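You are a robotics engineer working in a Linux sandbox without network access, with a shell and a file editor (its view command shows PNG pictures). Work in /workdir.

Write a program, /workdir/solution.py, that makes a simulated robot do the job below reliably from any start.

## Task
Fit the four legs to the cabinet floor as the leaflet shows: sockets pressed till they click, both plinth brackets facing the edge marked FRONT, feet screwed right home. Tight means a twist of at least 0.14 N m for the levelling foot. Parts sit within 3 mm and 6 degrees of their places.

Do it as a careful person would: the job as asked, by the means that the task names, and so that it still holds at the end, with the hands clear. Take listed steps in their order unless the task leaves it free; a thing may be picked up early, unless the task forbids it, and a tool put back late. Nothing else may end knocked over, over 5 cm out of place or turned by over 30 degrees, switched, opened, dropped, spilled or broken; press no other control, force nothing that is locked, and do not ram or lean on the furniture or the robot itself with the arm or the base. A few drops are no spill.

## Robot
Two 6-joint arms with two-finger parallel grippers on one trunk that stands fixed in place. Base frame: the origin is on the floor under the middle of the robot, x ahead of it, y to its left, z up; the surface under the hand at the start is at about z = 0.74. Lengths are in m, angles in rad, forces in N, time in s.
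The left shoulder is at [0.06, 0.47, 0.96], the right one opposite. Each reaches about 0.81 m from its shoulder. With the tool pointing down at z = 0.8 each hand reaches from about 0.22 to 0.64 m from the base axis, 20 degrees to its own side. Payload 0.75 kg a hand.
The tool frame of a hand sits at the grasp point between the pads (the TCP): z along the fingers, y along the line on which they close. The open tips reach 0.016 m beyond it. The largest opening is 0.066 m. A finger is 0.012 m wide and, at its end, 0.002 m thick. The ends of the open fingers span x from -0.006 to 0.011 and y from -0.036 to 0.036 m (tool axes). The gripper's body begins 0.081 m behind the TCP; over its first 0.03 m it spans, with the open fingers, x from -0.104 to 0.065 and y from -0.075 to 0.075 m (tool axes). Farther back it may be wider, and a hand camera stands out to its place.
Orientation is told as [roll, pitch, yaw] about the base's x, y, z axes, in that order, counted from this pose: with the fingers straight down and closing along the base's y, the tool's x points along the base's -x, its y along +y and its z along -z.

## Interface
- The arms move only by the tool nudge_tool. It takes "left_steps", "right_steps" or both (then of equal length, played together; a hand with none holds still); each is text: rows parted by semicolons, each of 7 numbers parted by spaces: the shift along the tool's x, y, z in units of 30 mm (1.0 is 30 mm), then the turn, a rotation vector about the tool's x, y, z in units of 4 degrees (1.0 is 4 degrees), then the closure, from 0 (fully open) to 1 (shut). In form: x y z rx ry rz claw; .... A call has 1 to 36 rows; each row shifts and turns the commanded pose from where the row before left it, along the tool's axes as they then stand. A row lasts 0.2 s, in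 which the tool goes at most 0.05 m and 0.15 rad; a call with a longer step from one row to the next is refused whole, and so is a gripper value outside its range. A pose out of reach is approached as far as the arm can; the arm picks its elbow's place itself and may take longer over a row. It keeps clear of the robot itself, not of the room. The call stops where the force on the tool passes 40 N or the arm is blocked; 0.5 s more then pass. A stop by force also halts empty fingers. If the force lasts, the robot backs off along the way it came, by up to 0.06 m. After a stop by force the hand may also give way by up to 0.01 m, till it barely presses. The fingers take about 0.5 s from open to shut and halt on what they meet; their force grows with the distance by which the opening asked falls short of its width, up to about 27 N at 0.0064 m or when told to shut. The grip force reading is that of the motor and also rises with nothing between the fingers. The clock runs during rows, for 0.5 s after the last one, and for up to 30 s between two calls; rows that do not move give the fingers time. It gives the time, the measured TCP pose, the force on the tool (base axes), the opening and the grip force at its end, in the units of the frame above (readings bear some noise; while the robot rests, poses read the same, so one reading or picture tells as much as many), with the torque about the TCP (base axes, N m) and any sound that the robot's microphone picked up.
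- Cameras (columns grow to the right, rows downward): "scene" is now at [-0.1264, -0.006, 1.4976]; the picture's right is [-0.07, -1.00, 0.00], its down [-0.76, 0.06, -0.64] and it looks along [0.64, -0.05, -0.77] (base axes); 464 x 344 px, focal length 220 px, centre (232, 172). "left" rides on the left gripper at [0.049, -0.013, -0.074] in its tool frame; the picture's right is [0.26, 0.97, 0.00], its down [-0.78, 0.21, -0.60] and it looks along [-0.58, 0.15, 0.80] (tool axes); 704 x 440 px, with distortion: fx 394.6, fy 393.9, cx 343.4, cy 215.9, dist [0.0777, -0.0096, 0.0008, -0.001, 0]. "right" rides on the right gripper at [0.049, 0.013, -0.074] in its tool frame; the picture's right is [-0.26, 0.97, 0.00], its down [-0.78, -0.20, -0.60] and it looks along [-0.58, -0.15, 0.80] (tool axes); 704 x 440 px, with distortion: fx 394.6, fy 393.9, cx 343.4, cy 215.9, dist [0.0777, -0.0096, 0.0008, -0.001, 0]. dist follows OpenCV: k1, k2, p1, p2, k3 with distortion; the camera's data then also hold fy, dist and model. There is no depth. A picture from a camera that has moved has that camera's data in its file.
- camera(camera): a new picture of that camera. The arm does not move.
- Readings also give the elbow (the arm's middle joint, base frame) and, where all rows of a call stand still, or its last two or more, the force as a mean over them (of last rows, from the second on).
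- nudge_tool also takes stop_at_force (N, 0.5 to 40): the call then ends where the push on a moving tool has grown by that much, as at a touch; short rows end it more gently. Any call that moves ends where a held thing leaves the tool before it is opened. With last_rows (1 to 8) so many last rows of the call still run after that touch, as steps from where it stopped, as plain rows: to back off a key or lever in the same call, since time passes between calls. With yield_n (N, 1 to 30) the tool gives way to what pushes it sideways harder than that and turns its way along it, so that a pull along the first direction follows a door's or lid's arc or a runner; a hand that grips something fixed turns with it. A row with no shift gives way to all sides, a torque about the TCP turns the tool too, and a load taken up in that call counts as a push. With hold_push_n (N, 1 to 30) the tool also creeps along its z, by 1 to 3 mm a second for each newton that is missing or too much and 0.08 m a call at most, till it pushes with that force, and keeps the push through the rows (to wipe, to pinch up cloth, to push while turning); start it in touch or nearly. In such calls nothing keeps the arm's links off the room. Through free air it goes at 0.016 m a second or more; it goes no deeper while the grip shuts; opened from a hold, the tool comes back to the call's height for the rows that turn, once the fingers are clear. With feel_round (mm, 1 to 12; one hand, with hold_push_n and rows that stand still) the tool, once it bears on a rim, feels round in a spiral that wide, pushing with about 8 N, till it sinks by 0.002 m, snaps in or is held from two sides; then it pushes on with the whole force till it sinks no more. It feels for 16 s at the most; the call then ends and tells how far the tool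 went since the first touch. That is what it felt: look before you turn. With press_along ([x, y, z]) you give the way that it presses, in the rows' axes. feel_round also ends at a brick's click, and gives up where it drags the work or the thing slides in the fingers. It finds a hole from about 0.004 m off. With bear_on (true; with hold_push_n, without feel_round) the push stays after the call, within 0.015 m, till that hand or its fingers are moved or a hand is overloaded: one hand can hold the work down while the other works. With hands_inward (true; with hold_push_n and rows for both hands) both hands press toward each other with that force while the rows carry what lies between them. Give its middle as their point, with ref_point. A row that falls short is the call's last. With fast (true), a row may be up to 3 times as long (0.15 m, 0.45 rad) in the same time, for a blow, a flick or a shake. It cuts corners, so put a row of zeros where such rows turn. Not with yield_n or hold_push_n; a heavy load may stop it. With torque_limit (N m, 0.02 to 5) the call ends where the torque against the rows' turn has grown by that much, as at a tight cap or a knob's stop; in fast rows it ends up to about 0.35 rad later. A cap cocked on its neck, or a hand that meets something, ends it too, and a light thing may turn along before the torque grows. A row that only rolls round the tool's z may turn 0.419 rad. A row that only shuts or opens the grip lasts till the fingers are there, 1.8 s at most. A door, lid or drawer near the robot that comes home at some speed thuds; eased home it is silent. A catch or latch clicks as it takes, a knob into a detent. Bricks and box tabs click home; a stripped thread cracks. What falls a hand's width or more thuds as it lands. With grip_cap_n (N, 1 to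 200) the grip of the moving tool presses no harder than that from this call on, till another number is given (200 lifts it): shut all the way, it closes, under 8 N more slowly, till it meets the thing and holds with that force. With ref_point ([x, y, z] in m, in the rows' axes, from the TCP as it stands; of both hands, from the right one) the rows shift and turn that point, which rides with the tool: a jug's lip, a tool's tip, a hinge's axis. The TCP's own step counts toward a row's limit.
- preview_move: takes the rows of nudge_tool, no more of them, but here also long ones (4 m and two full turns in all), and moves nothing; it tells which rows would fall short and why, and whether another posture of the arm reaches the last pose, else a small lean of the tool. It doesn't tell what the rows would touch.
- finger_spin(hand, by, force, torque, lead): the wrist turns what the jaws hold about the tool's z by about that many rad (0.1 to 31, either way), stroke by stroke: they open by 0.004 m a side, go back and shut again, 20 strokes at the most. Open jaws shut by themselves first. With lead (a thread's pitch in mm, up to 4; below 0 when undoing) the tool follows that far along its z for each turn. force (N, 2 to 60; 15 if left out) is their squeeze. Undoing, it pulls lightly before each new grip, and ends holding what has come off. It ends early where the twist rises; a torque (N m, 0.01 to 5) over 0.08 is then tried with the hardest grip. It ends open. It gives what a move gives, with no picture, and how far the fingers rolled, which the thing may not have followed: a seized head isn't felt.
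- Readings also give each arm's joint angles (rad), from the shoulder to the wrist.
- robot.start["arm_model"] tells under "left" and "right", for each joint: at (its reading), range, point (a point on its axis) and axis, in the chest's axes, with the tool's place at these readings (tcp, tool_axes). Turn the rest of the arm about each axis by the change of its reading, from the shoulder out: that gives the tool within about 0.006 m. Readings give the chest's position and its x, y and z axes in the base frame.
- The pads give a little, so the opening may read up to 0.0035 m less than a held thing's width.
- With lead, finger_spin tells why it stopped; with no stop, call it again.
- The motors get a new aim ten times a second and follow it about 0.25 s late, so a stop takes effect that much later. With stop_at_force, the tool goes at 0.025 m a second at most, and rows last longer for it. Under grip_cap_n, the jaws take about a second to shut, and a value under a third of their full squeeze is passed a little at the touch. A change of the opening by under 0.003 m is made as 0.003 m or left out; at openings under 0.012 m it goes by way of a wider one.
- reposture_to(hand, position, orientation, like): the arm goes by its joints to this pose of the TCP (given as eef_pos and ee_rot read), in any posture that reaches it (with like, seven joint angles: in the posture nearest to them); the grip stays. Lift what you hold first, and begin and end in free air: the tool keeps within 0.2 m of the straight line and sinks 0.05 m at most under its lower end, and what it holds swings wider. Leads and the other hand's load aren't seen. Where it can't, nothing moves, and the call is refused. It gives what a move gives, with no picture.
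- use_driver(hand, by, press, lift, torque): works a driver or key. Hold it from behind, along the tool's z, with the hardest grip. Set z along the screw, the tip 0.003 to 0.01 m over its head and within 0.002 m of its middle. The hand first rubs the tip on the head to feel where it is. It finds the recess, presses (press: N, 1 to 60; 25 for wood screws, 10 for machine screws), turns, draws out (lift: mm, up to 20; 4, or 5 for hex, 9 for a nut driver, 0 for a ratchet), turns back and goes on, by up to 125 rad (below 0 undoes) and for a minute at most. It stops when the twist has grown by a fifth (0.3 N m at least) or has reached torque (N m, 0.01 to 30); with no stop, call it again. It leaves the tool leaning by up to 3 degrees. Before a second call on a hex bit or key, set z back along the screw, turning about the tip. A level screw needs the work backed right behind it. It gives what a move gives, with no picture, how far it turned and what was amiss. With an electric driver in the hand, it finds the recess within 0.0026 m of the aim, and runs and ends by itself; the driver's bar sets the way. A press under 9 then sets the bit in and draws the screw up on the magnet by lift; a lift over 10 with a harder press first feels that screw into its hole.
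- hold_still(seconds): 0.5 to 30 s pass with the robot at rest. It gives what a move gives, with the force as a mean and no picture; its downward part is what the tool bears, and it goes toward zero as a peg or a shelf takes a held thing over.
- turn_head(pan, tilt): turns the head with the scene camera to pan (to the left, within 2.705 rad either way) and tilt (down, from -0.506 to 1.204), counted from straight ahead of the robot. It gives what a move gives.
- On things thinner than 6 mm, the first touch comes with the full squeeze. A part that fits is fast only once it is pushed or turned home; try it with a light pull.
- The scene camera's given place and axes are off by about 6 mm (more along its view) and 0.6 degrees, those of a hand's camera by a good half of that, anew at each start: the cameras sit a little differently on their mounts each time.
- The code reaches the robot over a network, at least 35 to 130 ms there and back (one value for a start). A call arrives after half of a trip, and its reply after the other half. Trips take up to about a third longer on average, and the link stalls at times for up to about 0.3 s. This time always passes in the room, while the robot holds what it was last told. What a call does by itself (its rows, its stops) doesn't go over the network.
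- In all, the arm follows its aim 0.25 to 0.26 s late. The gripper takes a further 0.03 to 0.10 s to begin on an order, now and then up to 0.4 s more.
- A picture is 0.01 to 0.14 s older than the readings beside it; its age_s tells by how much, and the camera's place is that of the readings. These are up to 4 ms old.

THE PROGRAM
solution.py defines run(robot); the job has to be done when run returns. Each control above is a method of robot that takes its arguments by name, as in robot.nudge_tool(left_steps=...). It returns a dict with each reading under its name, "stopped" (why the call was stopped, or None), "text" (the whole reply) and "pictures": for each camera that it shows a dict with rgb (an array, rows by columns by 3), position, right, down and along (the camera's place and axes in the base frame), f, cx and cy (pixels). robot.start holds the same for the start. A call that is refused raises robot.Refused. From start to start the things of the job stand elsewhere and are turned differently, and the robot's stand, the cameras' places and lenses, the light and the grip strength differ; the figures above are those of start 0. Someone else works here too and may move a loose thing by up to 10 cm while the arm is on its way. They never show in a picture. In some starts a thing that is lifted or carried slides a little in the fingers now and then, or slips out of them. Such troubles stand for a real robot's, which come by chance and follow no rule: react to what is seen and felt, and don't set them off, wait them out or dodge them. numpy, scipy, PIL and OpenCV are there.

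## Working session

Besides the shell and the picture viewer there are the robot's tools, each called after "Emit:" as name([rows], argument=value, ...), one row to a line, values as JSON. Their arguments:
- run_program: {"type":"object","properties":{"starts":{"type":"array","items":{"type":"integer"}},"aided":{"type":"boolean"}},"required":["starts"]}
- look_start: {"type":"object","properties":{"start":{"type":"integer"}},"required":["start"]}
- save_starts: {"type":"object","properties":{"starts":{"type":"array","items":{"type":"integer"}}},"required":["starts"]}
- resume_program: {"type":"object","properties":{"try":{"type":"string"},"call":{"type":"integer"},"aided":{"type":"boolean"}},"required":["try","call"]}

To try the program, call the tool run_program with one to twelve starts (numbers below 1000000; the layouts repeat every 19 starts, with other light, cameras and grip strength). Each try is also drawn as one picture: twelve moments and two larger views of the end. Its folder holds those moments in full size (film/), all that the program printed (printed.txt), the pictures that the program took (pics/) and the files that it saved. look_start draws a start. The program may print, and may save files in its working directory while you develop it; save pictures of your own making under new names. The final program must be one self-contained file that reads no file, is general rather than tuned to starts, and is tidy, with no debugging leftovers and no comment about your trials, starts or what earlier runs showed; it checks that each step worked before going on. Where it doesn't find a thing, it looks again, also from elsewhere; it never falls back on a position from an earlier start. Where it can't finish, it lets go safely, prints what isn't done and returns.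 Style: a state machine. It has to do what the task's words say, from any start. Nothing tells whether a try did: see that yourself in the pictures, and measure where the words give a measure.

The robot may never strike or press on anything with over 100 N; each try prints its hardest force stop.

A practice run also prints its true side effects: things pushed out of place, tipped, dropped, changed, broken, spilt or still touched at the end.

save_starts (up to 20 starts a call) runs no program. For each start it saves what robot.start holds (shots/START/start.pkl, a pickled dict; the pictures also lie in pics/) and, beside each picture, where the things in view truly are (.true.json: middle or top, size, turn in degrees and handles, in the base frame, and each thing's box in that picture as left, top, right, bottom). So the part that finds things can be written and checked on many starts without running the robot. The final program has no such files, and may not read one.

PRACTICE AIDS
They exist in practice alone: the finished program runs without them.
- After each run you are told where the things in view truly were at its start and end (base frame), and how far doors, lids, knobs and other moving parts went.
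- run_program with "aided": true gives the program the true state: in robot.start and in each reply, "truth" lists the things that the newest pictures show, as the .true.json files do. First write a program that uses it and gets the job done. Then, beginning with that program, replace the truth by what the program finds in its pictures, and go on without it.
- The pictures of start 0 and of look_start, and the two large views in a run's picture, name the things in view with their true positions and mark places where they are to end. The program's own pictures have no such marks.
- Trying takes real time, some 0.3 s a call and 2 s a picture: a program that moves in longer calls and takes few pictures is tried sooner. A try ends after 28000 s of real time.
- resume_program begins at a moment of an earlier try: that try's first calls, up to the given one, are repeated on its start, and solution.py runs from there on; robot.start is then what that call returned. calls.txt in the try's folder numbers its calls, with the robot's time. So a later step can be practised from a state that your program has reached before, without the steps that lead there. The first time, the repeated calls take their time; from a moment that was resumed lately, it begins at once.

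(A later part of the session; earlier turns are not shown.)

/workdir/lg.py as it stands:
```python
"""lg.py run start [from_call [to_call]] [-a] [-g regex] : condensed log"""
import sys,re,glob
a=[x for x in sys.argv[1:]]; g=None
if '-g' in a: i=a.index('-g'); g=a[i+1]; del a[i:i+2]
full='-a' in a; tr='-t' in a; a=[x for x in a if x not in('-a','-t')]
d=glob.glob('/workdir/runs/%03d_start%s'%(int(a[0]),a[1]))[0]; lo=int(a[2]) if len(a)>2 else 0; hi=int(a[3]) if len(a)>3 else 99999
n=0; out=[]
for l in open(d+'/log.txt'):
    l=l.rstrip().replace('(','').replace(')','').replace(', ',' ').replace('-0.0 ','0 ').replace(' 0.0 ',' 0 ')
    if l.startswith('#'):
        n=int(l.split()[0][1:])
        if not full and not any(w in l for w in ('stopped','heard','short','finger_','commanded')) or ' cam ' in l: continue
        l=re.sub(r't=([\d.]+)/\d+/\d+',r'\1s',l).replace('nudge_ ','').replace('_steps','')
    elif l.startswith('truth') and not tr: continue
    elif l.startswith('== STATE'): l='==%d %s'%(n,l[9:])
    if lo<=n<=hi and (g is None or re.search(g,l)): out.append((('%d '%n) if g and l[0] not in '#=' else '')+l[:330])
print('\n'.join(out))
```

Emit:
run_program(starts=[27,29,38,53])

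```text
start 27: the program ran to its end; ended at 1448 s after 801 calls; force stops 0; side effects: none; picture: runs/038_start27/film.png
truly, at the start (base frame, m): cabinet floor middle [0.486, -0.068, 0.749], turned -80.0 degrees; leg tube middle [0.436, -0.343, 0.788], turned -97.0 degrees; leg tube middle [0.511, -0.352, 0.788], turned -97.0 degrees; leg tube middle [0.585, -0.362, 0.788], turned -97.0 degrees; leg tube middle [0.659, -0.372, 0.788], turned -97.0 degrees; plinth bracket middle [0.606, 0.205, 0.748], turned -87.0 degrees; plinth bracket middle [0.722, 0.278, 0.748], turned -121.0 degrees; leg socket middle [0.385, 0.206, 0.76], turned -60.0 degrees; levelling foot middle [0.425, -0.426, 0.767], turned -97.0 degrees; leg socket middle [0.39, 0.32, 0.76], turned -130.0 degrees; levelling foot middle [0.5, -0.436, 0.767], turned -97.0 degrees; leg socket middle [0.518, 0.192, 0.76], turned -106.0 degrees; levelling foot middle [0.574, -0.445, 0.767], turned -97.0 degrees; leg socket middle [0.498, 0.304, 0.76], turned -86.0 degrees; levelling foot middle [0.649, -0.455, 0.767], turned -97.0 degrees; leg rack middle [0.542, -0.399, 0.754], turned -97.0 degrees
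truly, at the end (base frame, m): cabinet floor middle [0.475, -0.066, 0.749], turned -80.0 degrees; leg tube middle [0.416, -0.214, 0.806], turned -79.0 degrees; leg tube middle [0.583, -0.184, 0.806], turned -78.0 degrees; leg tube middle [0.367, 0.051, 0.806], turned -80.0 degrees; leg tube middle [0.534, 0.082, 0.806], turned -78.0 degrees; plinth bracket middle [0.359, 0.05, 0.806], turned -79.0 degrees; plinth bracket middle [0.407, -0.216, 0.806], turned -78.0 degrees; leg socket middle [0.416, -0.215, 0.767], turned -80.0 degrees; levelling foot middle [0.583, -0.184, 0.842], turned -78.0 degrees; leg socket middle [0.583, -0.184, 0.767], turned 100.0 degrees; levelling foot middle [0.534, 0.082, 0.842], turned -49.0 degrees; leg socket middle [0.367, 0.051, 0.767], turned -80.0 degrees; levelling foot middle [0.416, -0.214, 0.842], turned -48.0 degrees; leg socket middle [0.534, 0.082, 0.767], turned -80.0 degrees; levelling foot middle [0.367, 0.051, 0.842], turned -50.0 degrees; leg rack middle [0.542, -0.399, 0.754], turned -97.0 degrees
Setback: a tube did not enter its seat
All four legs are fitted.

start 29: the program ran to its end; ended at 1466 s after 827 calls; force stops 0; side effects: none; picture: runs/038_start29/film.png
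truly, at the start (base frame, m): cabinet floor middle [0.56, -0.017, 0.749], turned -81.0 degrees; leg tube middle [0.461, -0.318, 0.788], turned -94.0 degrees; leg tube middle [0.536, -0.323, 0.788], turned -94.0 degrees; leg tube middle [0.61, -0.328, 0.788], turned -94.0 degrees; leg tube middle [0.685, -0.333, 0.788], turned -94.0 degrees; plinth bracket middle [0.69, 0.247, 0.748], turned -66.0 degrees; plinth bracket middle [0.753, 0.352, 0.748], turned -102.0 degrees; leg socket middle [0.44, 0.259, 0.76], turned -99.0 degrees; levelling foot middle [0.455, -0.402, 0.767], turned -94.0 degrees; leg socket middle [0.45, 0.349, 0.76], turned -98.0 degrees; levelling foot middle [0.53, -0.407, 0.767], turned -94.0 degrees; leg socket middle [0.556, 0.236, 0.76], turned -93.0 degrees; levelling foot middle [0.605, -0.412, 0.767], turned -94.0 degrees; leg socket middle [0.556, 0.392, 0.76], turned -90.0 degrees; levelling foot middle [0.68, -0.417, 0.767], turned -94.0 degrees
truly, at the end (base frame, m): cabinet floor middle [0.553, -0.017, 0.749], turned -80.0 degrees; leg tube middle [0.493, -0.164, 0.806], turned -79.0 degrees; leg tube middle [0.661, -0.135, 0.806], turned -80.0 degrees; leg tube middle [0.614, 0.131, 0.806], turned 10.0 degrees; leg tube middle [0.446, 0.102, 0.806], turned -80.0 degrees; plinth bracket middle [0.485, -0.166, 0.806], turned -80.0 degrees; plinth bracket middle [0.438, 0.101, 0.806], turned -80.0 degrees; leg socket middle [0.493, -0.164, 0.767], turned -80.0 degrees; levelling foot middle [0.66, -0.135, 0.842], turned -50.0 degrees; leg socket middle [0.614, 0.131, 0.767], turned -80.0 degrees; levelling foot middle [0.614, 0.131, 0.842], turned -20.0 degrees; leg socket middle [0.446, 0.102, 0.767], turned -80.0 degrees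; levelling foot middle [0.493, -0.164, 0.842], turned -50.0 degrees; leg socket middle [0.66, -0.135, 0.768], turned -80.0 degrees; levelling foot middle [0.446, 0.102, 0.842], turned -50.0 degrees; leg rack middle [0.569, -0.368, 0.754], turned -94.0 degrees
Setback: a foot needs another grip
All four legs are fitted.

start 38: the program ran to its end; ended at 1434 s after 817 calls; force stops 0; side effects: none; picture: runs/038_start38/film.png
truly, at the start (base frame, m): cabinet floor middle [0.504, -0.067, 0.749], turned -87.0 degrees; leg tube middle [0.407, -0.402, 0.788], turned -68.0 degrees; leg tube middle [0.477, -0.374, 0.788], turned -68.0 degrees; leg tube middle [0.546, -0.346, 0.788], turned -68.0 degrees; leg tube middle [0.616, -0.318, 0.788], turned -68.0 degrees; plinth bracket middle [0.632, 0.228, 0.748], turned -60.0 degrees; plinth bracket middle [0.72, 0.3, 0.748], turned -158.0 degrees; leg socket middle [0.402, 0.206, 0.76], turned -114.0 degrees; levelling foot middle [0.439, -0.48, 0.767], turned -68.0 degrees; leg socket middle [0.391, 0.342, 0.76], turned -86.0 degrees; levelling foot middle [0.508, -0.452, 0.767], turned -68.0 degrees; leg socket middle [0.527, 0.21, 0.76], turned -76.0 degrees; levelling foot middle [0.578, -0.424, 0.767], turned -68.0 degrees; leg socket middle [0.508, 0.352, 0.76], turned -64.0 degrees; levelling foot middle [0.647, -0.395, 0.767], turned -68.0 degrees; leg rack middle [0.527, -0.399, 0.754], turned -68.0 degrees
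truly, at the end (base frame, m): cabinet floor middle [0.496, -0.063, 0.749], turned -87.0 degrees; leg tube middle [0.403, 0.067, 0.806], turned 3.0 degrees; leg tube middle [0.588, -0.193, 0.806], turned -87.0 degrees; leg tube middle [0.573, 0.077, 0.807], turned 2.0 degrees; plinth bracket middle [0.395, 0.067, 0.806], turned -87.0 degrees; plinth bracket middle [0.411, -0.202, 0.806], turned -87.0 degrees; leg socket middle [0.418, -0.202, 0.767], turned 93.0 degrees; levelling foot middle [0.403, 0.067, 0.842], turned 64.0 degrees; leg socket middle [0.573, 0.077, 0.768], turned -87.0 degrees; levelling foot middle [0.419, -0.202, 0.842], turned -26.0 degrees; leg socket middle [0.404, 0.067, 0.768], turned -87.0 degrees; levelling foot middle [0.588, -0.193, 0.842], turned -27.0 degrees; leg socket middle [0.588, -0.193, 0.768], turned -87.0 degrees; levelling foot middle [0.573, 0.077, 0.842], turned -27.0 degrees; leg rack middle [0.527, -0.399, 0.754], turned -68.0 degrees
All four legs are fitted.

start 53: the program ran to its end; ended at 1481 s after 828 calls; force stops 0; side effects: none; picture: runs/038_start53/film.png
truly, at the start (base frame, m): cabinet floor middle [0.523, -0.035, 0.749], turned -91.0 degrees; leg tube middle [0.488, -0.329, 0.788], turned -79.0 degrees; leg tube middle [0.562, -0.314, 0.788], turned -79.0 degrees; leg tube middle [0.635, -0.299, 0.788], turned -79.0 degrees; leg tube middle [0.709, -0.284, 0.788], turned -79.0 degrees; plinth bracket middle [0.665, 0.225, 0.748], turned -32.0 degrees; plinth bracket middle [0.634, 0.355, 0.748], turned -140.0 degrees; leg socket middle [0.421, 0.223, 0.76], turned -105.0 degrees; levelling foot middle [0.505, -0.411, 0.767], turned -79.0 degrees; leg socket middle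 [0.406, 0.347, 0.76], turned -99.0 degrees; levelling foot middle [0.578, -0.396, 0.767], turned -79.0 degrees; leg socket middle [0.543, 0.227, 0.76], turned -87.0 degrees; levelling foot middle [0.652, -0.381, 0.767], turned -79.0 degrees; leg socket middle [0.534, 0.407, 0.76], turned -47.0 degrees; levelling foot middle [0.725, -0.367, 0.767], turned -79.0 degrees; leg rack middle [0.607, -0.348, 0.754], turned -79.0 degrees
truly, at the end (base frame, m): cabinet floor middle [0.513, -0.032, 0.749], turned -91.0 degrees; leg tube middle [0.424, -0.165, 0.806], turned -92.0 degrees; leg tube middle [0.594, -0.169, 0.807], turned -92.0 degrees; leg tube middle [0.431, 0.105, 0.807], turned -1.0 degrees; leg tube middle [0.601, 0.101, 0.806], turned -3.0 degrees; plinth bracket middle [0.416, -0.164, 0.806], turned -92.0 degrees; plinth bracket middle [0.423, 0.106, 0.806], turned -91.0 degrees; leg socket middle [0.424, -0.165, 0.768], turned -91.0 degrees; levelling foot middle [0.593, -0.169, 0.842], turned -62.0 degrees; leg socket middle [0.601, 0.101, 0.767], turned -91.0 degrees; levelling foot middle [0.601, 0.101, 0.842], turned -3.0 degrees; leg socket middle [0.431, 0.105, 0.768], turned -91.0 degrees; levelling foot middle [0.424, -0.165, 0.842], turned -62.0 degrees; leg socket middle [0.594, -0.169, 0.768], turned -91.0 degrees; levelling foot middle [0.431, 0.105, 0.842], turned -32.0 degrees; leg rack middle [0.606, -0.348, 0.754], turned -79.0 degrees
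All four legs are fitted.
```

```bash
cd /workdir; for s in 27 29 38 53; do echo "-- $s"; python3 lg.py 38 $s -g 'SETBACK|tenon|slid|work place|chosen bracket|stopped: (?!the twist)|short'; done 2>&1 | cut -c1-200
```

```text
-- 27
==113 slide_floor None right -1 -1
113 work place [-0.08  0.02  0.  ] 0.935 0 -0.009
130 slid [0.4056 -0.0524 0.7576 9.5 0.0] [0.4115 -0.0523 0.7574 9.8 0.0]
312 tenon 0.97 70 [-0.1 0.3 -0.3 0 0.0 -0.3]
335 SETBACK a tube did not enter its seat
349 tenon 1.0 65 [-0.2 0 -0.1 0 0.0 -8.5]
374 chosen bracket left 3.5 [0.6172 0.2004 0.7396 2.8 0.0] tilt 15 tool 15
399 chosen bracket left 10.6 [0.7328 0.2681 0.7396 -30.2 0.0] tilt 29 tool 29
416 chosen bracket right 0.7 [0.4193 -0.09 0.7576 -51.3 0.0] tilt 0 tool 0
==612 slide_floor None left 1 1
612 work place [0. 0. 0.] 0.897 0 -0.089
628 slid [0.4856 -0.0724 0.7576 9.5 0.0] [0.4755 -0.0719 0.7578 9.5 0.0]
-- 29
==111 slide_floor None right -1 -1
111 work place [-0.14  0.02 -8.  ] 0.94 0 0.029
128 slid [0.4178 -0.0017 0.7589 0.8 0.0] [0.4216 -0.0016 0.7582 1.0 0.0]
282 tenon 0.97 75 [0.1 0.4 -0.3 0 0 0.1]
330 tenon 0.98 67 [-0.2 0.2 -0.3 0 0 -6.1]
356 chosen bracket left 15.3 [0.6969 0.2435 0.7409 22.9 0.0] tilt 29 tool 29
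373 chosen bracket right 1.4 [0.4249 -0.0379 0.7585 -29.4 0.0] tilt 0 tool 0
399 chosen bracket left 15.3 [0.7624 0.3431 0.7409 -12.4 0.0] tilt 36 tool 36
418 chosen bracket left 2.5 [0.4571 0.0345 0.7587 16.0 0.0] tilt 8 tool 8
==617 slide_floor None left 1 1
617 work place [0. 0. 0.] 0.915 0 -0.093
634 slid [0.5578 -0.0217 0.7589 8.8 0.0] [0.5507 -0.0224 0.7586 8.7 0.0]
740 SETBACK a foot needs another grip
-- 38
==117 slide_floor None right -1 -1
117 work place [-0.09  0.05  0.  ] 0.934 0 -0.025
135 slid [0.4096 -0.0175 0.7581 2.5 0.0] [0.4131 -0.0203 0.7575 2.3 0.0]
296 tenon 0.98 74 [0.1 0.2 -0.2 0 0 0.3]
344 tenon 0.98 53 [0.3 0.2 -0.2 0 0 0.1]
371 chosen bracket left 5.3 [0.6368 0.2315 0.7401 30.1 0.0] tilt 15 tool 15
397 chosen bracket left 14.6 [0.7206 0.2901 0.7401 -69.3 0.0] tilt 36 tool 36
415 chosen bracket right 1.3 [0.4149 -0.052 0.7576 168.5 0.0] tilt 0 tool 0
==617 slide_floor None left 1 1
617 work place [0. 0. 0.] 0.907 0 -0.115
633 slid [0.4996 -0.0675 0.7581 2.5 0.0] [0.4922 -0.0643 0.7576 2.9 0.0]
-- 53
==116 slide_floor None right -1 -1
116 work place [-0.11  0.03  0.  ] 0.935 0 0.027
135 slid [0.4114 -0.0021 0.7592 -0.6 0.0] [0.4147 -0.0027 0.7587 -0.3 0.0]
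290 tenon 0.97 59 [0.4 0.6 -0.4 0 0 0.3]
341 tenon 0.94 69 [0.1 0.7 -0.7 0 0.0 -0.2]
367 chosen bracket left 1.8 [0.6361 0.3524 0.7412 -50.0 0.0] tilt 8 tool 8
393 chosen bracket left 10.4 [0.6672 0.2379 0.7412 59.1 0.0] tilt 29 tool 29
410 chosen bracket right 1.2 [0.4509 -0.0426 0.759 29.1 0.0] tilt 8 tool 8
==619 slide_floor None left 1 1
619 work place [0. 0. 0.] 0.891 0 -0.083
634 slid [0.5214 -0.0321 0.7592 -0.6 0.0] [0.5127 -0.0295 0.759 -0.7 0.0]
```

```bash
cd /workdir; python3 lg.py 38 27 255 372 | cut -c1-150 | grep -v 'line_up\|lookout'; python3 lg.py 38 29 732 750 | cut -c1-170
```

```text
height [0.0 0.8 -1.7 0.2 0.1 0.2] [ 1.8  1.5 14.4] 2
==258 inspect tube right 1 -1
side tube [0.92] 179 [-0.8 -0.8 -2.4 0.2 0.5 0.0]
==260 choose tube right 1 -1
chosen tube right 1.8 [0.5849 -0.3651 0.7696 -7.4 0.0] tilt 8 tool 8
==260 pick tube right 1 -1
confirm tube 0.95 180 [0.4 0 0.0 0 0.0 -0.0]
close_on [-1.1 -0.7 -0.4 0 -0.1 0.1] 0.032
held tube 0.8 172 [0.5 0.8 -1.4 0.5 0.2 0.1] 0.0308
==269 carry tube right 1 -1
place 1.7 -1 1 [-0.085 0.135 0.03 0 0.0] tool 8
held tube 0.75 178 [-0.1 0.1 0 0.1 0.1 0.0] 0.0308
sight right 0.99 140 [-0.9 -0.3 -0.5 -0.1 0 -0.3]
==272 insert tube right -1 1
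height [-0.6 -0.4 -2.8 0 0.0 0.1] [-2.3 -3.6  0.6] 2
height [-2.0 -1.3 -9.8 0.2 0.6 0.1] [-1.2 -4.   0.3] 2
height [0.9 0.9 -0.6 0.2 -0.3 0.0] [ 0.8  1.2 11.8] 2
==288 inspect tube right -1 1
sight left 1.0 141 [0.4 -0.2 0 -0.2 0 -0.1]
side tube [0.81] 186 [1.8 -0.4 -1.9 -0.1 0.8 -0.0]
==291 choose tube right -1 1
chosen tube right 8.6 [0.6597 -0.375 0.7696 -7.4 0.0] tilt 15 tool 15
==291 pick tube right -1 1
confirm tube 0.96 205 [0.3 -0.2 0 0.0 0 0.0]
close_on [0 -1.0 0.6 -0.1 0.3 0.1] 0.0319
held tube 0.81 180 [0.6 0.3 -1.5 0.5 -0.1 0.1] 0.0308
==300 carry tube right -1 1
place 7.5 None [0.005 0.035 0.023 15.0 0.0] tool 15
held tube 0.8 168 [0.0 -0.1 -0.1 -0.1 0.1 -0.0] 0.0308
sight right 1.0 63 [-0.2 -0.2 -0.2 0 0 -0.0]
==303 set_down tube right None
down [0.8 2.2 -0.1 0.2 -0.4 0.3] [ 0.  -0.3  5.4]
==309 choose tube right None
chosen tube left 2.4 [0.4079 -0.0167 0.7804 24.2 0.0] tilt 8 tool 8
==309 pick tube left None
confirm tube 0.95 242 [0 -2.3 0 0.0 0 -0.0]
tenon 0.97 70 [-0.1 0.3 -0.3 0 0.0 -0.3]
confirm tube 0.95 231 [-0.5 0.6 0 0.0 0 0.0]
close_on [-1.0 0.6 -0.6 0 -0.2 -0.2] 0.0319
held tube 0.86 192 [-0.7 1.3 -0.3 0.3 0.7 0.2] 0.0308
==320 carry tube left None
place 0.7 1 1 [0.085 0.135 0.03 0 0.0] tool 9
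held tube 0.7 182 [0.5 0.8 -11.1 0.7 -0.6 0.3] 0.0308
sight left 0.99 116 [-0.2 -0.4 0.3 0 -0.1 0.0]
==323 insert tube left 1 1
height [0 1.3 -1.5 0 0.6 0.2] [ 1.9 -1.8  1.3] 2
height [-0.3 0.3 -1.5 0.1 0.3 0.3] [ 3.1 -3.8  2.8] 2
height [-0.3 -0.3 -1.7 0.2 0.3 0.3] [ 4.4 -5.2  3.6] 2
height [0.6 -0.5 -2.2 -0.5 0 -3.3] [ 5.7 -5.1  3.2] 2
height [0.7 -0.7 -2.5 0.5 0.1 3.7] [ 5.1 -4.1  2.1] 2
height [2.6 -0.5 -2.2 -1.1 -0.3 -6.6] [ 5.9 -5.8  3.8] 2
height [-1.6 -2.4 -2.5 1.3 0.3 7.5] [ 3.  -3.8  3.5] 2
SETBACK a tube did not enter its seat
==336 carry tube left 1 1
place 0.8 1 1 [0.085 0.135 0.03 0 0.0] tool 9
held tube 0.55 113 [-2.6 10.4 2.1 11.1 2.8 -0.0] 0.0308
held tube 0.73 151 [-3.2 12.2 1.5 16.0 4.3 -0.1] 0.0308
sight left 0.99 116 [0.1 -0.2 0.1 -0.1 0 0.0]
place 8.4 None [0.005 0.035 0.023 0 0.0] tool 26
held tube 0.73 161 [0 2.2 0.7 1.0 -0.4 0.2] 0.0308
sight left 1.0 124 [-0.2 -0.2 0.4 0 0 -0.0]
==341 set_down tube left None
down [1.9 -1.7 0.3 -0.4 -0.2 0.2] [ 0.3 -0.2  3.8]
==347 choose tube left None
chosen tube left 2.6 [0.4103 -0.0197 0.7806 9.2 0.0] tilt 8 tool 8
==347 pick tube left None
confirm tube 0.91 227 [0.8 0.1 0 0.0 0 -0.0]
tenon 1.0 65 [-0.2 0 -0.1 0 0.0 -8.5]
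confirm tube 0.96 229 [-0.3 0.3 0 0.0 0 0.0]
close_on [0.3 0.3 0.7 0.2 -0.2 -0.1] 0.0319
held tube 0.82 192 [1.4 -1.5 0 -0.2 -0.2 -0.1] 0.0308
==357 carry tube left None
place 0.6 1 1 [0.085 0.135 0.03 0 0.0] tool 8
held tube 0.7 181 [0.0 0.2 0 0.1 0 -0.0] 0.0308
sight left 1.0 95 [0.4 -0.4 0 -0.1 0 0.0]
==360 insert tube left 1 1
height [-0.5 -0.4 -4.1 -0.1 0.4 0.0] [ 3.1 -2.8  1.2] 2
height [-2.2 0.9 -15.5 -0.1 1.1 0.0] [ 6.7 -5.2 -2.6] 2
height [0.9 -0.6 -0.3 -0.2 -0.1 -0.1] [ 3.3 -2.8 16.7] 2
==372 inspect tube left 1 1
line_up 0 [ 0.8 -0.1 -0.5] 0.39
line_up 1 [2.1 1.6 2.8] 0.35
line_up 2 [1.2 1.5 1.1] 0.55
down [2.7 0.8 1.8 0.2 -0.7 -0.1] [-1.5 -2.6  5.9]
==737 choose foot right None
chosen foot left 2.4 [0.4477 -0.0001 0.7852 39.1 0.0] tilt 15 tool 15
==737 pick foot left None
confirm foot 0.8 106 [1.9 1.8 0 0.0 0 0.0]
SETBACK a foot needs another grip
==740 choose foot left None
chosen foot left 2.4 [0.448 0.0025 0.7852 39.1 0.0] tilt 15 tool 15
==740 pick foot left None
confirm foot 0.78 103 [-0.1 0 0 0.0 0 -0.0]
line_up 0 [-0.2  1.  -0.5] 0.27
line_up 1 [0.6 0.1 1.4] 0.25
close_on [-0.8 0.4 -1.2 -0.2 0 -0.0] 0.0519
held foot 0.77 93 [0.3 -2.0 2.2 -0.3 0.1 -0.0] 0.0501
==748 carry foot left None
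place 1.3 -1 1 [-0.085 0.135 0.1033 30.0 0.0] tool 15
lookout [5.4 0.04]
held foot 0.8 99 [0.0 0 0.0 0 -0.2 0.0] 0.0501
sight left 0.99 177 [0.0 0.9 0.3 0.2 0 0.0]
```

```bash
cd /workdir && ls && wc -l src/*.py && cat src/00_head.py src/10_geometry.py
```

```text
build.py
dev
lg.py
mont.py
pics
rs.sh
runs
shots
solution.py
src
start0
tmp
    12 src/00_head.py
   118 src/10_geometry.py
    86 src/20_shapes.py
   131 src/22_models.py
   280 src/30_vision.py
   254 src/40_arm.py
    65 src/45_survey.py
   139 src/50_kinds.py
   124 src/55_planner.py
   245 src/60_bench.py
   259 src/65_worker.py
   366 src/70_job.py
  2079 total
"""Fits the four legs to the cabinet floor: sockets, tubes, plinth brackets, then feet.

The hand cameras measure everything against edge models of the parts. The floor itself
serves to calibrate the arms, and is drawn nearer for the legs that are out of reach.
"""

import copy

import cv2
import numpy as np
from scipy.spatial import ConvexHull
from scipy.spatial.transform import Rotation
# ----------------------------------------------------------------------------
# Rigid-body helpers
# ----------------------------------------------------------------------------

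DEG = np.pi / 180
UP = np.array([0.0, 0.0, 1.0])
TOOL_DOWN = np.diag([-1.0, 1.0, -1.0])


def unit(v):
    v = np.asarray(v, float)
    return v / np.maximum(np.linalg.norm(v, axis=-1, keepdims=True), 1e-12)


def wrap(angle, period=2 * np.pi):
    return (angle + period / 2) % period - period / 2


def exp_rot(vector):
    return cv2.Rodrigues(np.array(vector, float))[0]


def log_rot(matrix):
    return Rotation.from_matrix(matrix).as_rotvec()


def nearest_rotation(matrix):
    u, _, vt = np.linalg.svd(matrix)
    return u @ vt


def frame(position=(0, 0, 0), rotation=None):
    pose = np.eye(4)
    pose[:3, 3] = position
    if rotation is not None:
        pose[:3, :3] = rotation
    return pose


def upright(x=0.0, y=0.0, z=0.0, yaw=0.0):
    return frame((x, y, z), exp_rot((0, 0, yaw)))


def tool_at(position, yaw=0.0, tilt=0.0):
    """A tool that points down, or forward by its tilt, and faces the way of its yaw."""
    return frame(position, exp_rot((0, 0, yaw)) @ exp_rot((0, -tilt, 0)) @ TOOL_DOWN)


def inverse(pose):
    return frame(-pose[:3, :3].T @ pose[:3, 3], pose[:3, :3].T)


def moved(pose, points):
    return np.asarray(points, float) @ pose[:3, :3].T + pose[:3, 3]


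def shifted(pose, offset):
    """The pose shifted along the axes it is given in."""
    return frame(pose[:3, 3] + offset, pose[:3, :3])


def raised(pose, height):
    return shifted(pose, height * UP)


def apart(pose, other):
    return np.linalg.norm(pose[:3, 3] - other[:3, 3])


def nudged(pose, twist):
    """The pose shifted and turned along its own axes."""
    return pose @ frame(twist[:3], exp_rot(twist[3:]))


def gap(pose, other):
    """The twist that takes pose to other, in the axes of pose."""
    step = inverse(pose) @ other
    return np.r_[step[:3, 3], log_rot(step[:3, :3])]


def transport(pose):
    """The matrix that turns a twist in the axes of a pose into one in the axes it is given in."""
    turn = pose[:3, :3]
    return np.block([[turn, np.cross(pose[:3, 3], turn.T).T], [np.zeros((3, 3)), turn]])


def blend(pose, other, share):
    return nudged(pose, share * gap(pose, other))


def yaw_of(pose):
    return np.arctan2(pose[1, 0] - pose[0, 1], pose[0, 0] + pose[1, 1])


def lean_of(pose):
    return np.arccos(np.clip(pose[2, 2], -1, 1))


def levelled(pose, z=None):
    return upright(pose[0, 3], pose[1, 3], pose[2, 3] if z is None else z, yaw_of(pose))


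def slid(pose, seen):
    """The pose slid and turned over the table to where it was seen, at its own height and lean."""
    turn = exp_rot((0, 0, yaw_of(seen[:3, :3] @ pose[:3, :3].T)))
    return frame((*seen[:2, 3], pose[2, 3]), turn @ pose[:3, :3])


def spread(shift, height, lean, turn):
    """Standard deviations of a pose: sideways and up in mm, lean and turn in degrees."""
    return np.array([shift / 1e3, shift / 1e3, height / 1e3, lean * DEG, lean * DEG, turn * DEG])


def doubt_of(sigma, pivot=(0, 0, 0)):
    """The covariance of a twist whose parts are independent about a pivot."""
    carry = transport(frame(pivot))
    return carry @ np.diag(np.square(sigma)) @ carry.T
```

```bash
cd /workdir && cat src/70_job.py
```

```text
# ----------------------------------------------------------------------------
# The job, as a state machine: each state is a method that returns the next one
# ----------------------------------------------------------------------------

STROKE, LIGHT_SQUEEZE, TIGHT = 4.1, 8, 0.25
MOST_CHOICES = 90


class Job(Worker):
    """place is the held part's goal in the floor's frame, and leg that goal's leg, if it is a seat.
    drawn tells whether the floor has been drawn nearer from its origin, and trouble where a part was lost."""

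    def __init__(self, robot):
        super().__init__(robot)
        self.origin = self.place = self.leg = None
        self.drawn = False
        self.trouble, self.failed_grips = [], []
        self.choices = self.misses = 0

    def run(self):
        state = self.survey
        state = getattr(self, "first", state)  #dbg
        while state:
            checkpoint(self, state)  #dbg
            try:
                state = state()
            except Dropped:
                state = self.recover
            except (Stuck, self.robot.Refused) as reason:
                print("Stopping:", reason)
                log(traceback.format_exc())  #dbg
                state = None if state == self.withdraw else self.withdraw
        undone = ["%s of the %s %s leg" % (kind.name, "front" if leg[0] < 0 else "back", "left" if leg[1] > 0 else "right")
                  for kind in KINDS for leg in kind.legs if not (self.bench and self.bench.done(kind, leg))]
        print("Not done: " + ", ".join(undone) if undone else "All four legs are fitted.")

    # Finding things

    def survey(self):
        """Finds the floor with the head camera, then calibrates each arm on it."""
        for arm in self.arms:
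            arm.move(view_for(arm, PARKED))
        picture, floor = self.overview()
        self.bench = bench = Bench(Survey(self.arms, floor), find_leaflet(picture), find_table_edge(picture, floor))
        for arm in self.arms:
            mounted, seen = False, 0
            for view in FLOOR_VIEWS:
                arm.move(view_for(arm, view, frame(bench.floor[:3, 3])))
                mounted = mounted or arm.find_mount()
                seen += bench.sight_floor(arm, arm.look())
            self.park(arm)
            if not mounted or seen < len(FLOOR_VIEWS) - 1:
                self.setback("the %s hand's camera did not find the floor or its fingers" % arm.side)
                return self.survey
        self.origin = bench.floor
        return self.take_stock

    def take_stock(self):
        """Finds the parts where they are laid out."""
        for arm in self.arms:
            for view in STOCK_VIEWS:
                if self.bench.missing():
                    self.travel(arm, view_for(arm, view))
                    self.bench.take_stock(arm.look())
        return self.search

    def search(self):
        """Looks for missing parts however they lie: first where the trouble was, then all over the table."""
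        bench = self.bench
        spots = np.mgrid[bench.edge + 0.05:0.82:0.14, -0.56:0.57:0.14].reshape(2, -1).T
        spots = sorted(spots, key=lambda spot: min((np.linalg.norm(spot - at[:2]) for at in self.trouble), default=0))
        looks = [(spot, yaw, True) for yaw in (0, 40, -40) for spot in self.trouble]
        looks += [(spot, 0, bool(self.trouble)) for spot in spots] + [(spot, 30, True) for spot in spots]
        for count, (spot, yaw, strays) in enumerate(looks):
            if count == len(self.trouble):
                self.search_seats()
            if not bench.missing():
                return self.choose
            arm = self.arms[int(spot[1] < 0)]
            self.travel(arm, view_of(arm, spot, yaw * DEG))
            bench.take_stock(arm.look(), strays)
        raise Stuck("not found: " + ", ".join(kind.name for kind in bench.missing()))

    def recover(self):
        """Opens the hand that has lost its part, and goes looking for that."""
        self.holding = None
        self.trouble = [self.arm.pose[:3, 3], self.last_held]
        self.setback("a %s slipped out" % self.part.kind.name)
        self.arm.grip(FULL_OPENING)
        self.bench.forget(self.trouble[0], 0.1)
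        return self.search

    # Moving parts

    def choose(self):
        """Takes the steps in the leaflet's order, each with the part, hand and grip that come easiest."""
        bench, self.choices = self.bench, self.choices + 1
        if self.choices > MOST_CHOICES:
            raise Stuck("the job makes no headway")
        self.part = next((part for part in bench.parts if part.leg and not part.fast), None)
        if self.part:
            return self.screw_in if self.part.kind is FOOT else self.press_home
        kind = next((kind for kind in KINDS if bench.open_legs(kind)), None)
        if kind is None:
            return self.square_brackets
        if not self.ready_legs(kind):
            return self.slide_floor
        parts = bench.loose(kind)
        in_the_way = [part for part in parts if bench.on_floor(part)]
        routes = self.routes(kind, parts, in_the_way)
        ways = [(*routes.take(part.pose, bench.terrain_round(part), self.failed_grips), part) for part in parts]
        cost, self.arm, self.grip, self.part = min(
            ways, key=lambda way: way[0] + 15 * apart(way[3].pose, bench.floor) - 100 * (way[3] in in_the_way))
        log("chosen", kind.name, self.arm.side, round(cost, 1), xyz(self.part.pose), "tilt", round(np.arccos(-self.grip[2, 2]) / DEG), "tool", round(np.arccos(-(self.part.pose @ self.grip)[2, 2]) / DEG))  #dbg
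        if cost == np.inf:
            raise Stuck("no way to take a " + kind.name)
        return self.pick

    def pick(self):
        """Finds the part again from just above it, takes it and lifts it clear."""
        arm, part, bench = self.arm, self.part, self.bench
        if part.kind is TUBE and part.erect and not part.racked:
            self.travel(arm, self.viewpoint(part, behind=0.07))
            picture = arm.look()
            turn = upright(yaw=bench.tenon_turn(picture, part) if bench.confirm(picture, part) else 0)
            part.pose, self.grip = part.pose @ turn, inverse(turn) @ self.grip
        for _ in range(3):
            expected = part.pose
            self.travel(arm, self.viewpoint(part))
            if not bench.confirm(arm.look(), part):
                return self.lose(part, "a %s is not where it was" % part.kind.name)
            if apart(expected, part.pose) < 0.01:
                break
        if effort(arm, part.pose @ self.grip[None], bench.terrain_round(part))[0] == np.inf:
            self.setback("a %s needs another grip" % part.kind.name)
            return self.choose
        if not self.close_on(arm, part):
            self.failed_grips.append(part.pose @ self.grip)
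            return self.lose(part, "the fingers did not get hold of a " + part.kind.name)
        self.grip = nudged(self.grip, gap(part.pose @ self.grip, arm.pose) * (1, 0, 1, 0, 1, 0))
        bench.known.remove(part)
        self.holding, self.last_held, self.place, self.misses = arm.opening, part.middle, None, 0
        arm.move(raised(arm.pose, 0.012 + part.racked * STEM_LENGTH), speed=0.06)
        self.check_hold()
        self.measure_grip(arm.look())
        return self.carry

    def carry(self):
        """Brings the part over its next place, and from there measures both it and the floor."""
        arm, kind, bench = self.arm, self.part.kind, self.bench
        for _ in range(5):
            if self.place is None or not self.feasible():
                cost, self.place, self.leg = self.routes(kind, [self.part]).put(arm, self.grip, self.misses > 1)
                log("place", round(cost, 1), self.leg, xyz(self.place), "tool", round(np.arccos(-(self.place @ self.grip)[2, 2]) / DEG))  #dbg
                if cost == np.inf:
                    break
            sees_floor = (self.place @ self.grip)[2, 2] < -np.cos(30 * DEG)
            self.travel(arm, self.lookout(self.above_place(), self.place) if sees_floor else self.above_place())
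            picture, floor = arm.look(), bench.floor
            self.measure_grip(picture)
            if sees_floor and not self.track_floor(arm, self.past_part(picture)):
                continue
            if apart(floor, bench.floor) < 0.01 and self.feasible():
                self.travel(arm, self.above_place())
                return self.insert if self.leg else self.set_down
        self.setback("a %s cannot be put anywhere as it is held" % kind.name)
        self.failed_grips.append(self.part.pose @ self.grip)
        return self.put_back

    def put_back(self):
        """Brings the part back over the spot that it was taken from."""
        self.place, self.leg = inverse(self.bench.floor) @ self.part.pose, None
        self.travel(self.arm, raised(self.above_place(), self.part.racked * STEM_LENGTH))
        return self.set_down

    def set_down(self):
        """Stands the part down, for the other hand or for another grip."""
        arm, part, place = self.arm, self.part, self.bench.floor @ self.place
        arm.line_up(place @ self.grip, inverse(self.grip)[:3, 3], (0.010, 0.006, 0.003, 0.003), 0.0025)
        self.check_hold()
        arm.press(raised(place @ self.grip, -0.004))
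        log("down", f6(gap(place, arm.pose @ inverse(self.grip))), arm.force)  #dbg
        pose = part.kind.settled(slid(place, arm.pose @ inverse(self.grip)))
        racked = part.racked and apart(place, part.pose) < 0.004
        self.bench.known.append(Part(part.kind, pose, racked, stray=lean_of(place) > 5 * DEG, merit=1.0))
        self.let_go(arm)
        return self.choose

    def slide_floor(self):
        """Slides the floor by its front legs with both hands: nearer for the work on the back legs, then back."""
        bench, nearer = self.bench, not self.drawn
        goal = bench.work_place(self.arms, LEGS if nearer else FRONT_LEGS, self.origin)
        handles = [bench.fitted(TUBE, leg) or bench.fitted(SOCKET, leg) for leg in FRONT_LEGS]
        if distance_to_go(bench.floor, goal) > 0.015 and all(map(self.take_hold, handles, self.arms)):
            floor = bench.floor
            holds = {arm: inverse(floor) @ arm.pose for arm in self.arms}
            shares = np.linspace(0, 1, int(distance_to_go(floor, goal) / 0.007) + 3)[1:]
            move_together({arm: [raised(blend(floor, goal, share) @ hold, -0.002) for share in shares]
                           for arm, hold in holds.items()})
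            bench.survey.loosen(5, 2, blend(*(arm.pose @ inverse(hold) for arm, hold in holds.items()), 0.5))
            log("slid", xyz(goal), xyz(bench.floor))  #dbg
        for arm in self.arms:
            if arm.claw > 0:
                self.let_go(arm)
        self.drawn = nearer and distance_to_go(bench.floor, goal) < 0.025
        if nearer and not self.drawn:
            self.setback("the floor did not come along")
        return self.choose

    # Fitting parts

    def insert(self):
        """Works the part into its seat and presses it home."""
        arm, part, kind = self.arm, self.part, self.part.kind
        seat, clicks = self.bench.floor @ self.place, arm.clicks
        if not self.seek(raised(seat, kind.lead)):
            self.setback("a %s did not enter its seat" % kind.name)
            arm.follow(raised(seat, kind.lead + 0.02) @ self.grip, speed=0.05)
            self.place, self.misses = None, self.misses + 1
            return self.carry
        target = slid(seat, arm.pose @ inverse(self.grip)) @ self.grip
        arm.follow(target, speed=0.04)
        home = self.bear_down(target, clicks)
        self.bench.fit_in(part, self.leg, yaw_of(self.place))
        self.let_go(arm)
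        part.fast = home and kind is not FOOT
        return self.screw_in if kind is FOOT else self.inspect

    def inspect(self):
        """Looks whether the part that was worked on is all the way down in its seat."""
        part = self.part
        if not self.find_on_leg(part):
            return self.lose(part, "a %s is not in its seat" % part.kind.name)
        part.fast = part.fast and part.proud == 0
        if not part.fast:
            self.setback("a %s is not right home" % part.kind.name)
        return self.choose

    def press_home(self):
        """Takes a part that is not yet home anew, and presses it again."""
        part = self.part
        if self.take_hold(part):
            part.fast = self.bear_down(self.bench.floor @ part.place @ self.grip, self.arm.clicks)
            part.proud = 0.0
            self.let_go(self.arm)
        return self.inspect

    def screw_in(self):
        """Runs a foot down nearly all of its thread, in long strokes with a light grip."""
        foot = self.part
        if not self.take_hold(foot, squeeze=LIGHT_SQUEEZE):
            return self.inspect
        arm, start, room = self.arm, self.grip @ upright(yaw=-STROKE / 2), STROKE / 2
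        while True:
            turn = np.clip((foot.proud - 0.001) / THREAD_PITCH * 2 * np.pi, 0, room)
            free = arm.roll(turn, torque_limit=0.15)
            foot.proud -= turn * THREAD_PITCH / (2 * np.pi)
            log("stroke", round(turn, 2), free, f6(gap(self.bench.placed(foot).pose @ start, arm.pose)))  #dbg
            arm.grip(FULL_OPENING)
            if not free or foot.proud < 0.0012:
                return self.tighten
            arm.centre_on(self.bench.placed(foot).pose @ start)
            arm.grip(0, LIGHT_SQUEEZE)
            room = STROKE

    def tighten(self):
        """Turns the foot on, with the hand centred anew each time, till it has twice withstood the torque."""
        foot, arm, stops = self.part, self.arm, 0
        for _ in range(8):
            arm.centre_on(raised(self.bench.floor @ foot.place @ self.grip, 0.002))
            reply = self.robot.finger_spin(hand=arm.side, by=2, force=15, torque=TIGHT, lead=1e3 * THREAD_PITCH)
            arm.read(reply)
            log("spun", f6(gap(self.bench.floor @ foot.place @ self.grip, arm.pose)))  #dbg
            arm.grip(FULL_OPENING)
            stops = stops + 1 if "twist" in (reply["stopped"] or "") else 0
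            if stops == 2:
                break
        foot.fast, foot.proud = stops == 2, 0.0
        self.let_go(arm)
        return self.inspect

    def square_brackets(self):
        """The brackets turn freely on their tubes: two fingertips on the plate set each square to the front."""
        plate = tool_at((BRACKET.corners[:, 0].min(), 0, 0.007), 0, 30 * DEG) @ frame(-FINGERTIP)
        for arm, leg in zip(self.arms, FRONT_LEGS):
            bracket = self.bench.fitted(BRACKET, leg)
            for tries_left in range(4, -1, -1):
                off = self.side_view(bracket)
                bracket.fast = off is not None and abs(off[5]) < (2 if tries_left > 1 else 4) * DEG
                if bracket.fast or not tries_left:
                    break
                touch, ahead = self.bench.placed(bracket).pose @ plate, self.bench.floor[:3, 0]
                arm.grip(0.034)
                for distance in (0.03, 0.02, 0.014):
                    arm.move(shifted(touch, -distance * ahead))
                arm.follow(shifted(touch, 0.004 * ahead), speed=0.02)
                log("squared", f6(gap(touch, arm.pose)), arm.force)  #dbg
                arm.follow(shifted(touch, -0.02 * ahead), speed=0.04)
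                arm.grip(FULL_OPENING)
        return self.withdraw

    def withdraw(self):
        """Puts back what is still held, and takes both hands clear."""
        self.setbacks = 0
        if self.holding:
            self.put_back()
            self.set_down()
        for arm in self.arms:
            if arm.claw > 0:
                self.let_go(arm)
        for arm in self.arms if self.bench else []:
            self.park(arm)

    # What the states go by

    def ready_legs(self, kind):
        """The open legs to work on as the floor now lies; the front feet go in once it is back in its place."""
        front_ready = not (self.drawn and kind is FOOT)
        return [leg for leg in self.bench.open_legs(kind) if (front_ready if leg in FRONT_LEGS else self.drawn)]

    def routes(self, kind, parts, without=()):
        bench = self.bench
        terrain = bench.terrain(parts=[part for part in bench.parts if part not in without])
        toppled = not all(part.erect for part in parts)
        return Routes(self.arms, terrain, bench.edge, kind, bench.floor, self.ready_legs(kind), toppled)

    def above_place(self):
        return raised(self.bench.floor @ self.place @ self.grip, 0.02 + (self.part.kind.lead if self.leg else 0))

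    def feasible(self):
        cost = effort(self.arm, self.bench.floor @ self.place @ self.grip[None], self.bench.terrain())[0]
        return cost + (self.part.kind.misfit(self.grip) if self.leg else 0) < np.inf

    def find_on_leg(self, part):
        """Whether a part is on its leg. One that is only perched on its seat counts as loose from then on."""
        off = self.side_view(part)
        if off is not None and part.proud > part.kind.mouth - 0.3 * part.kind.lead:
            part.pose, part.leg, part.stray = nudged(self.bench.floor @ part.place, off), None, True
        return off is not None

    def search_seats(self):
        """A part that was lost over its seat may have fallen into it."""
        bench = self.bench
        for kind in bench.missing():
            for leg in bench.open_legs(kind):
                if any(np.linalg.norm((bench.floor @ on_leg(leg, 0))[:2, 3] - at[:2]) < 0.05 for at in self.trouble):
                    part = Part(kind, bench.floor)
                    bench.fit_in(part, leg)
                    if not self.find_on_leg(part):
                        bench.known.remove(part)

    def lose(self, part, why):
        """Gives up what was known round a part that is not as expected, and gives the state that finds it again."""
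        self.setback(why)
        if part.racked:
            self.trouble = []
            self.bench.forget_rack()
            return self.take_stock
        self.trouble, part.leg = [part.middle], None
        self.bench.forget(part.middle, 0.12)
        return self.search


def run(robot):
    robot = Tap(robot)  #dbg
    Job(robot).run()
```

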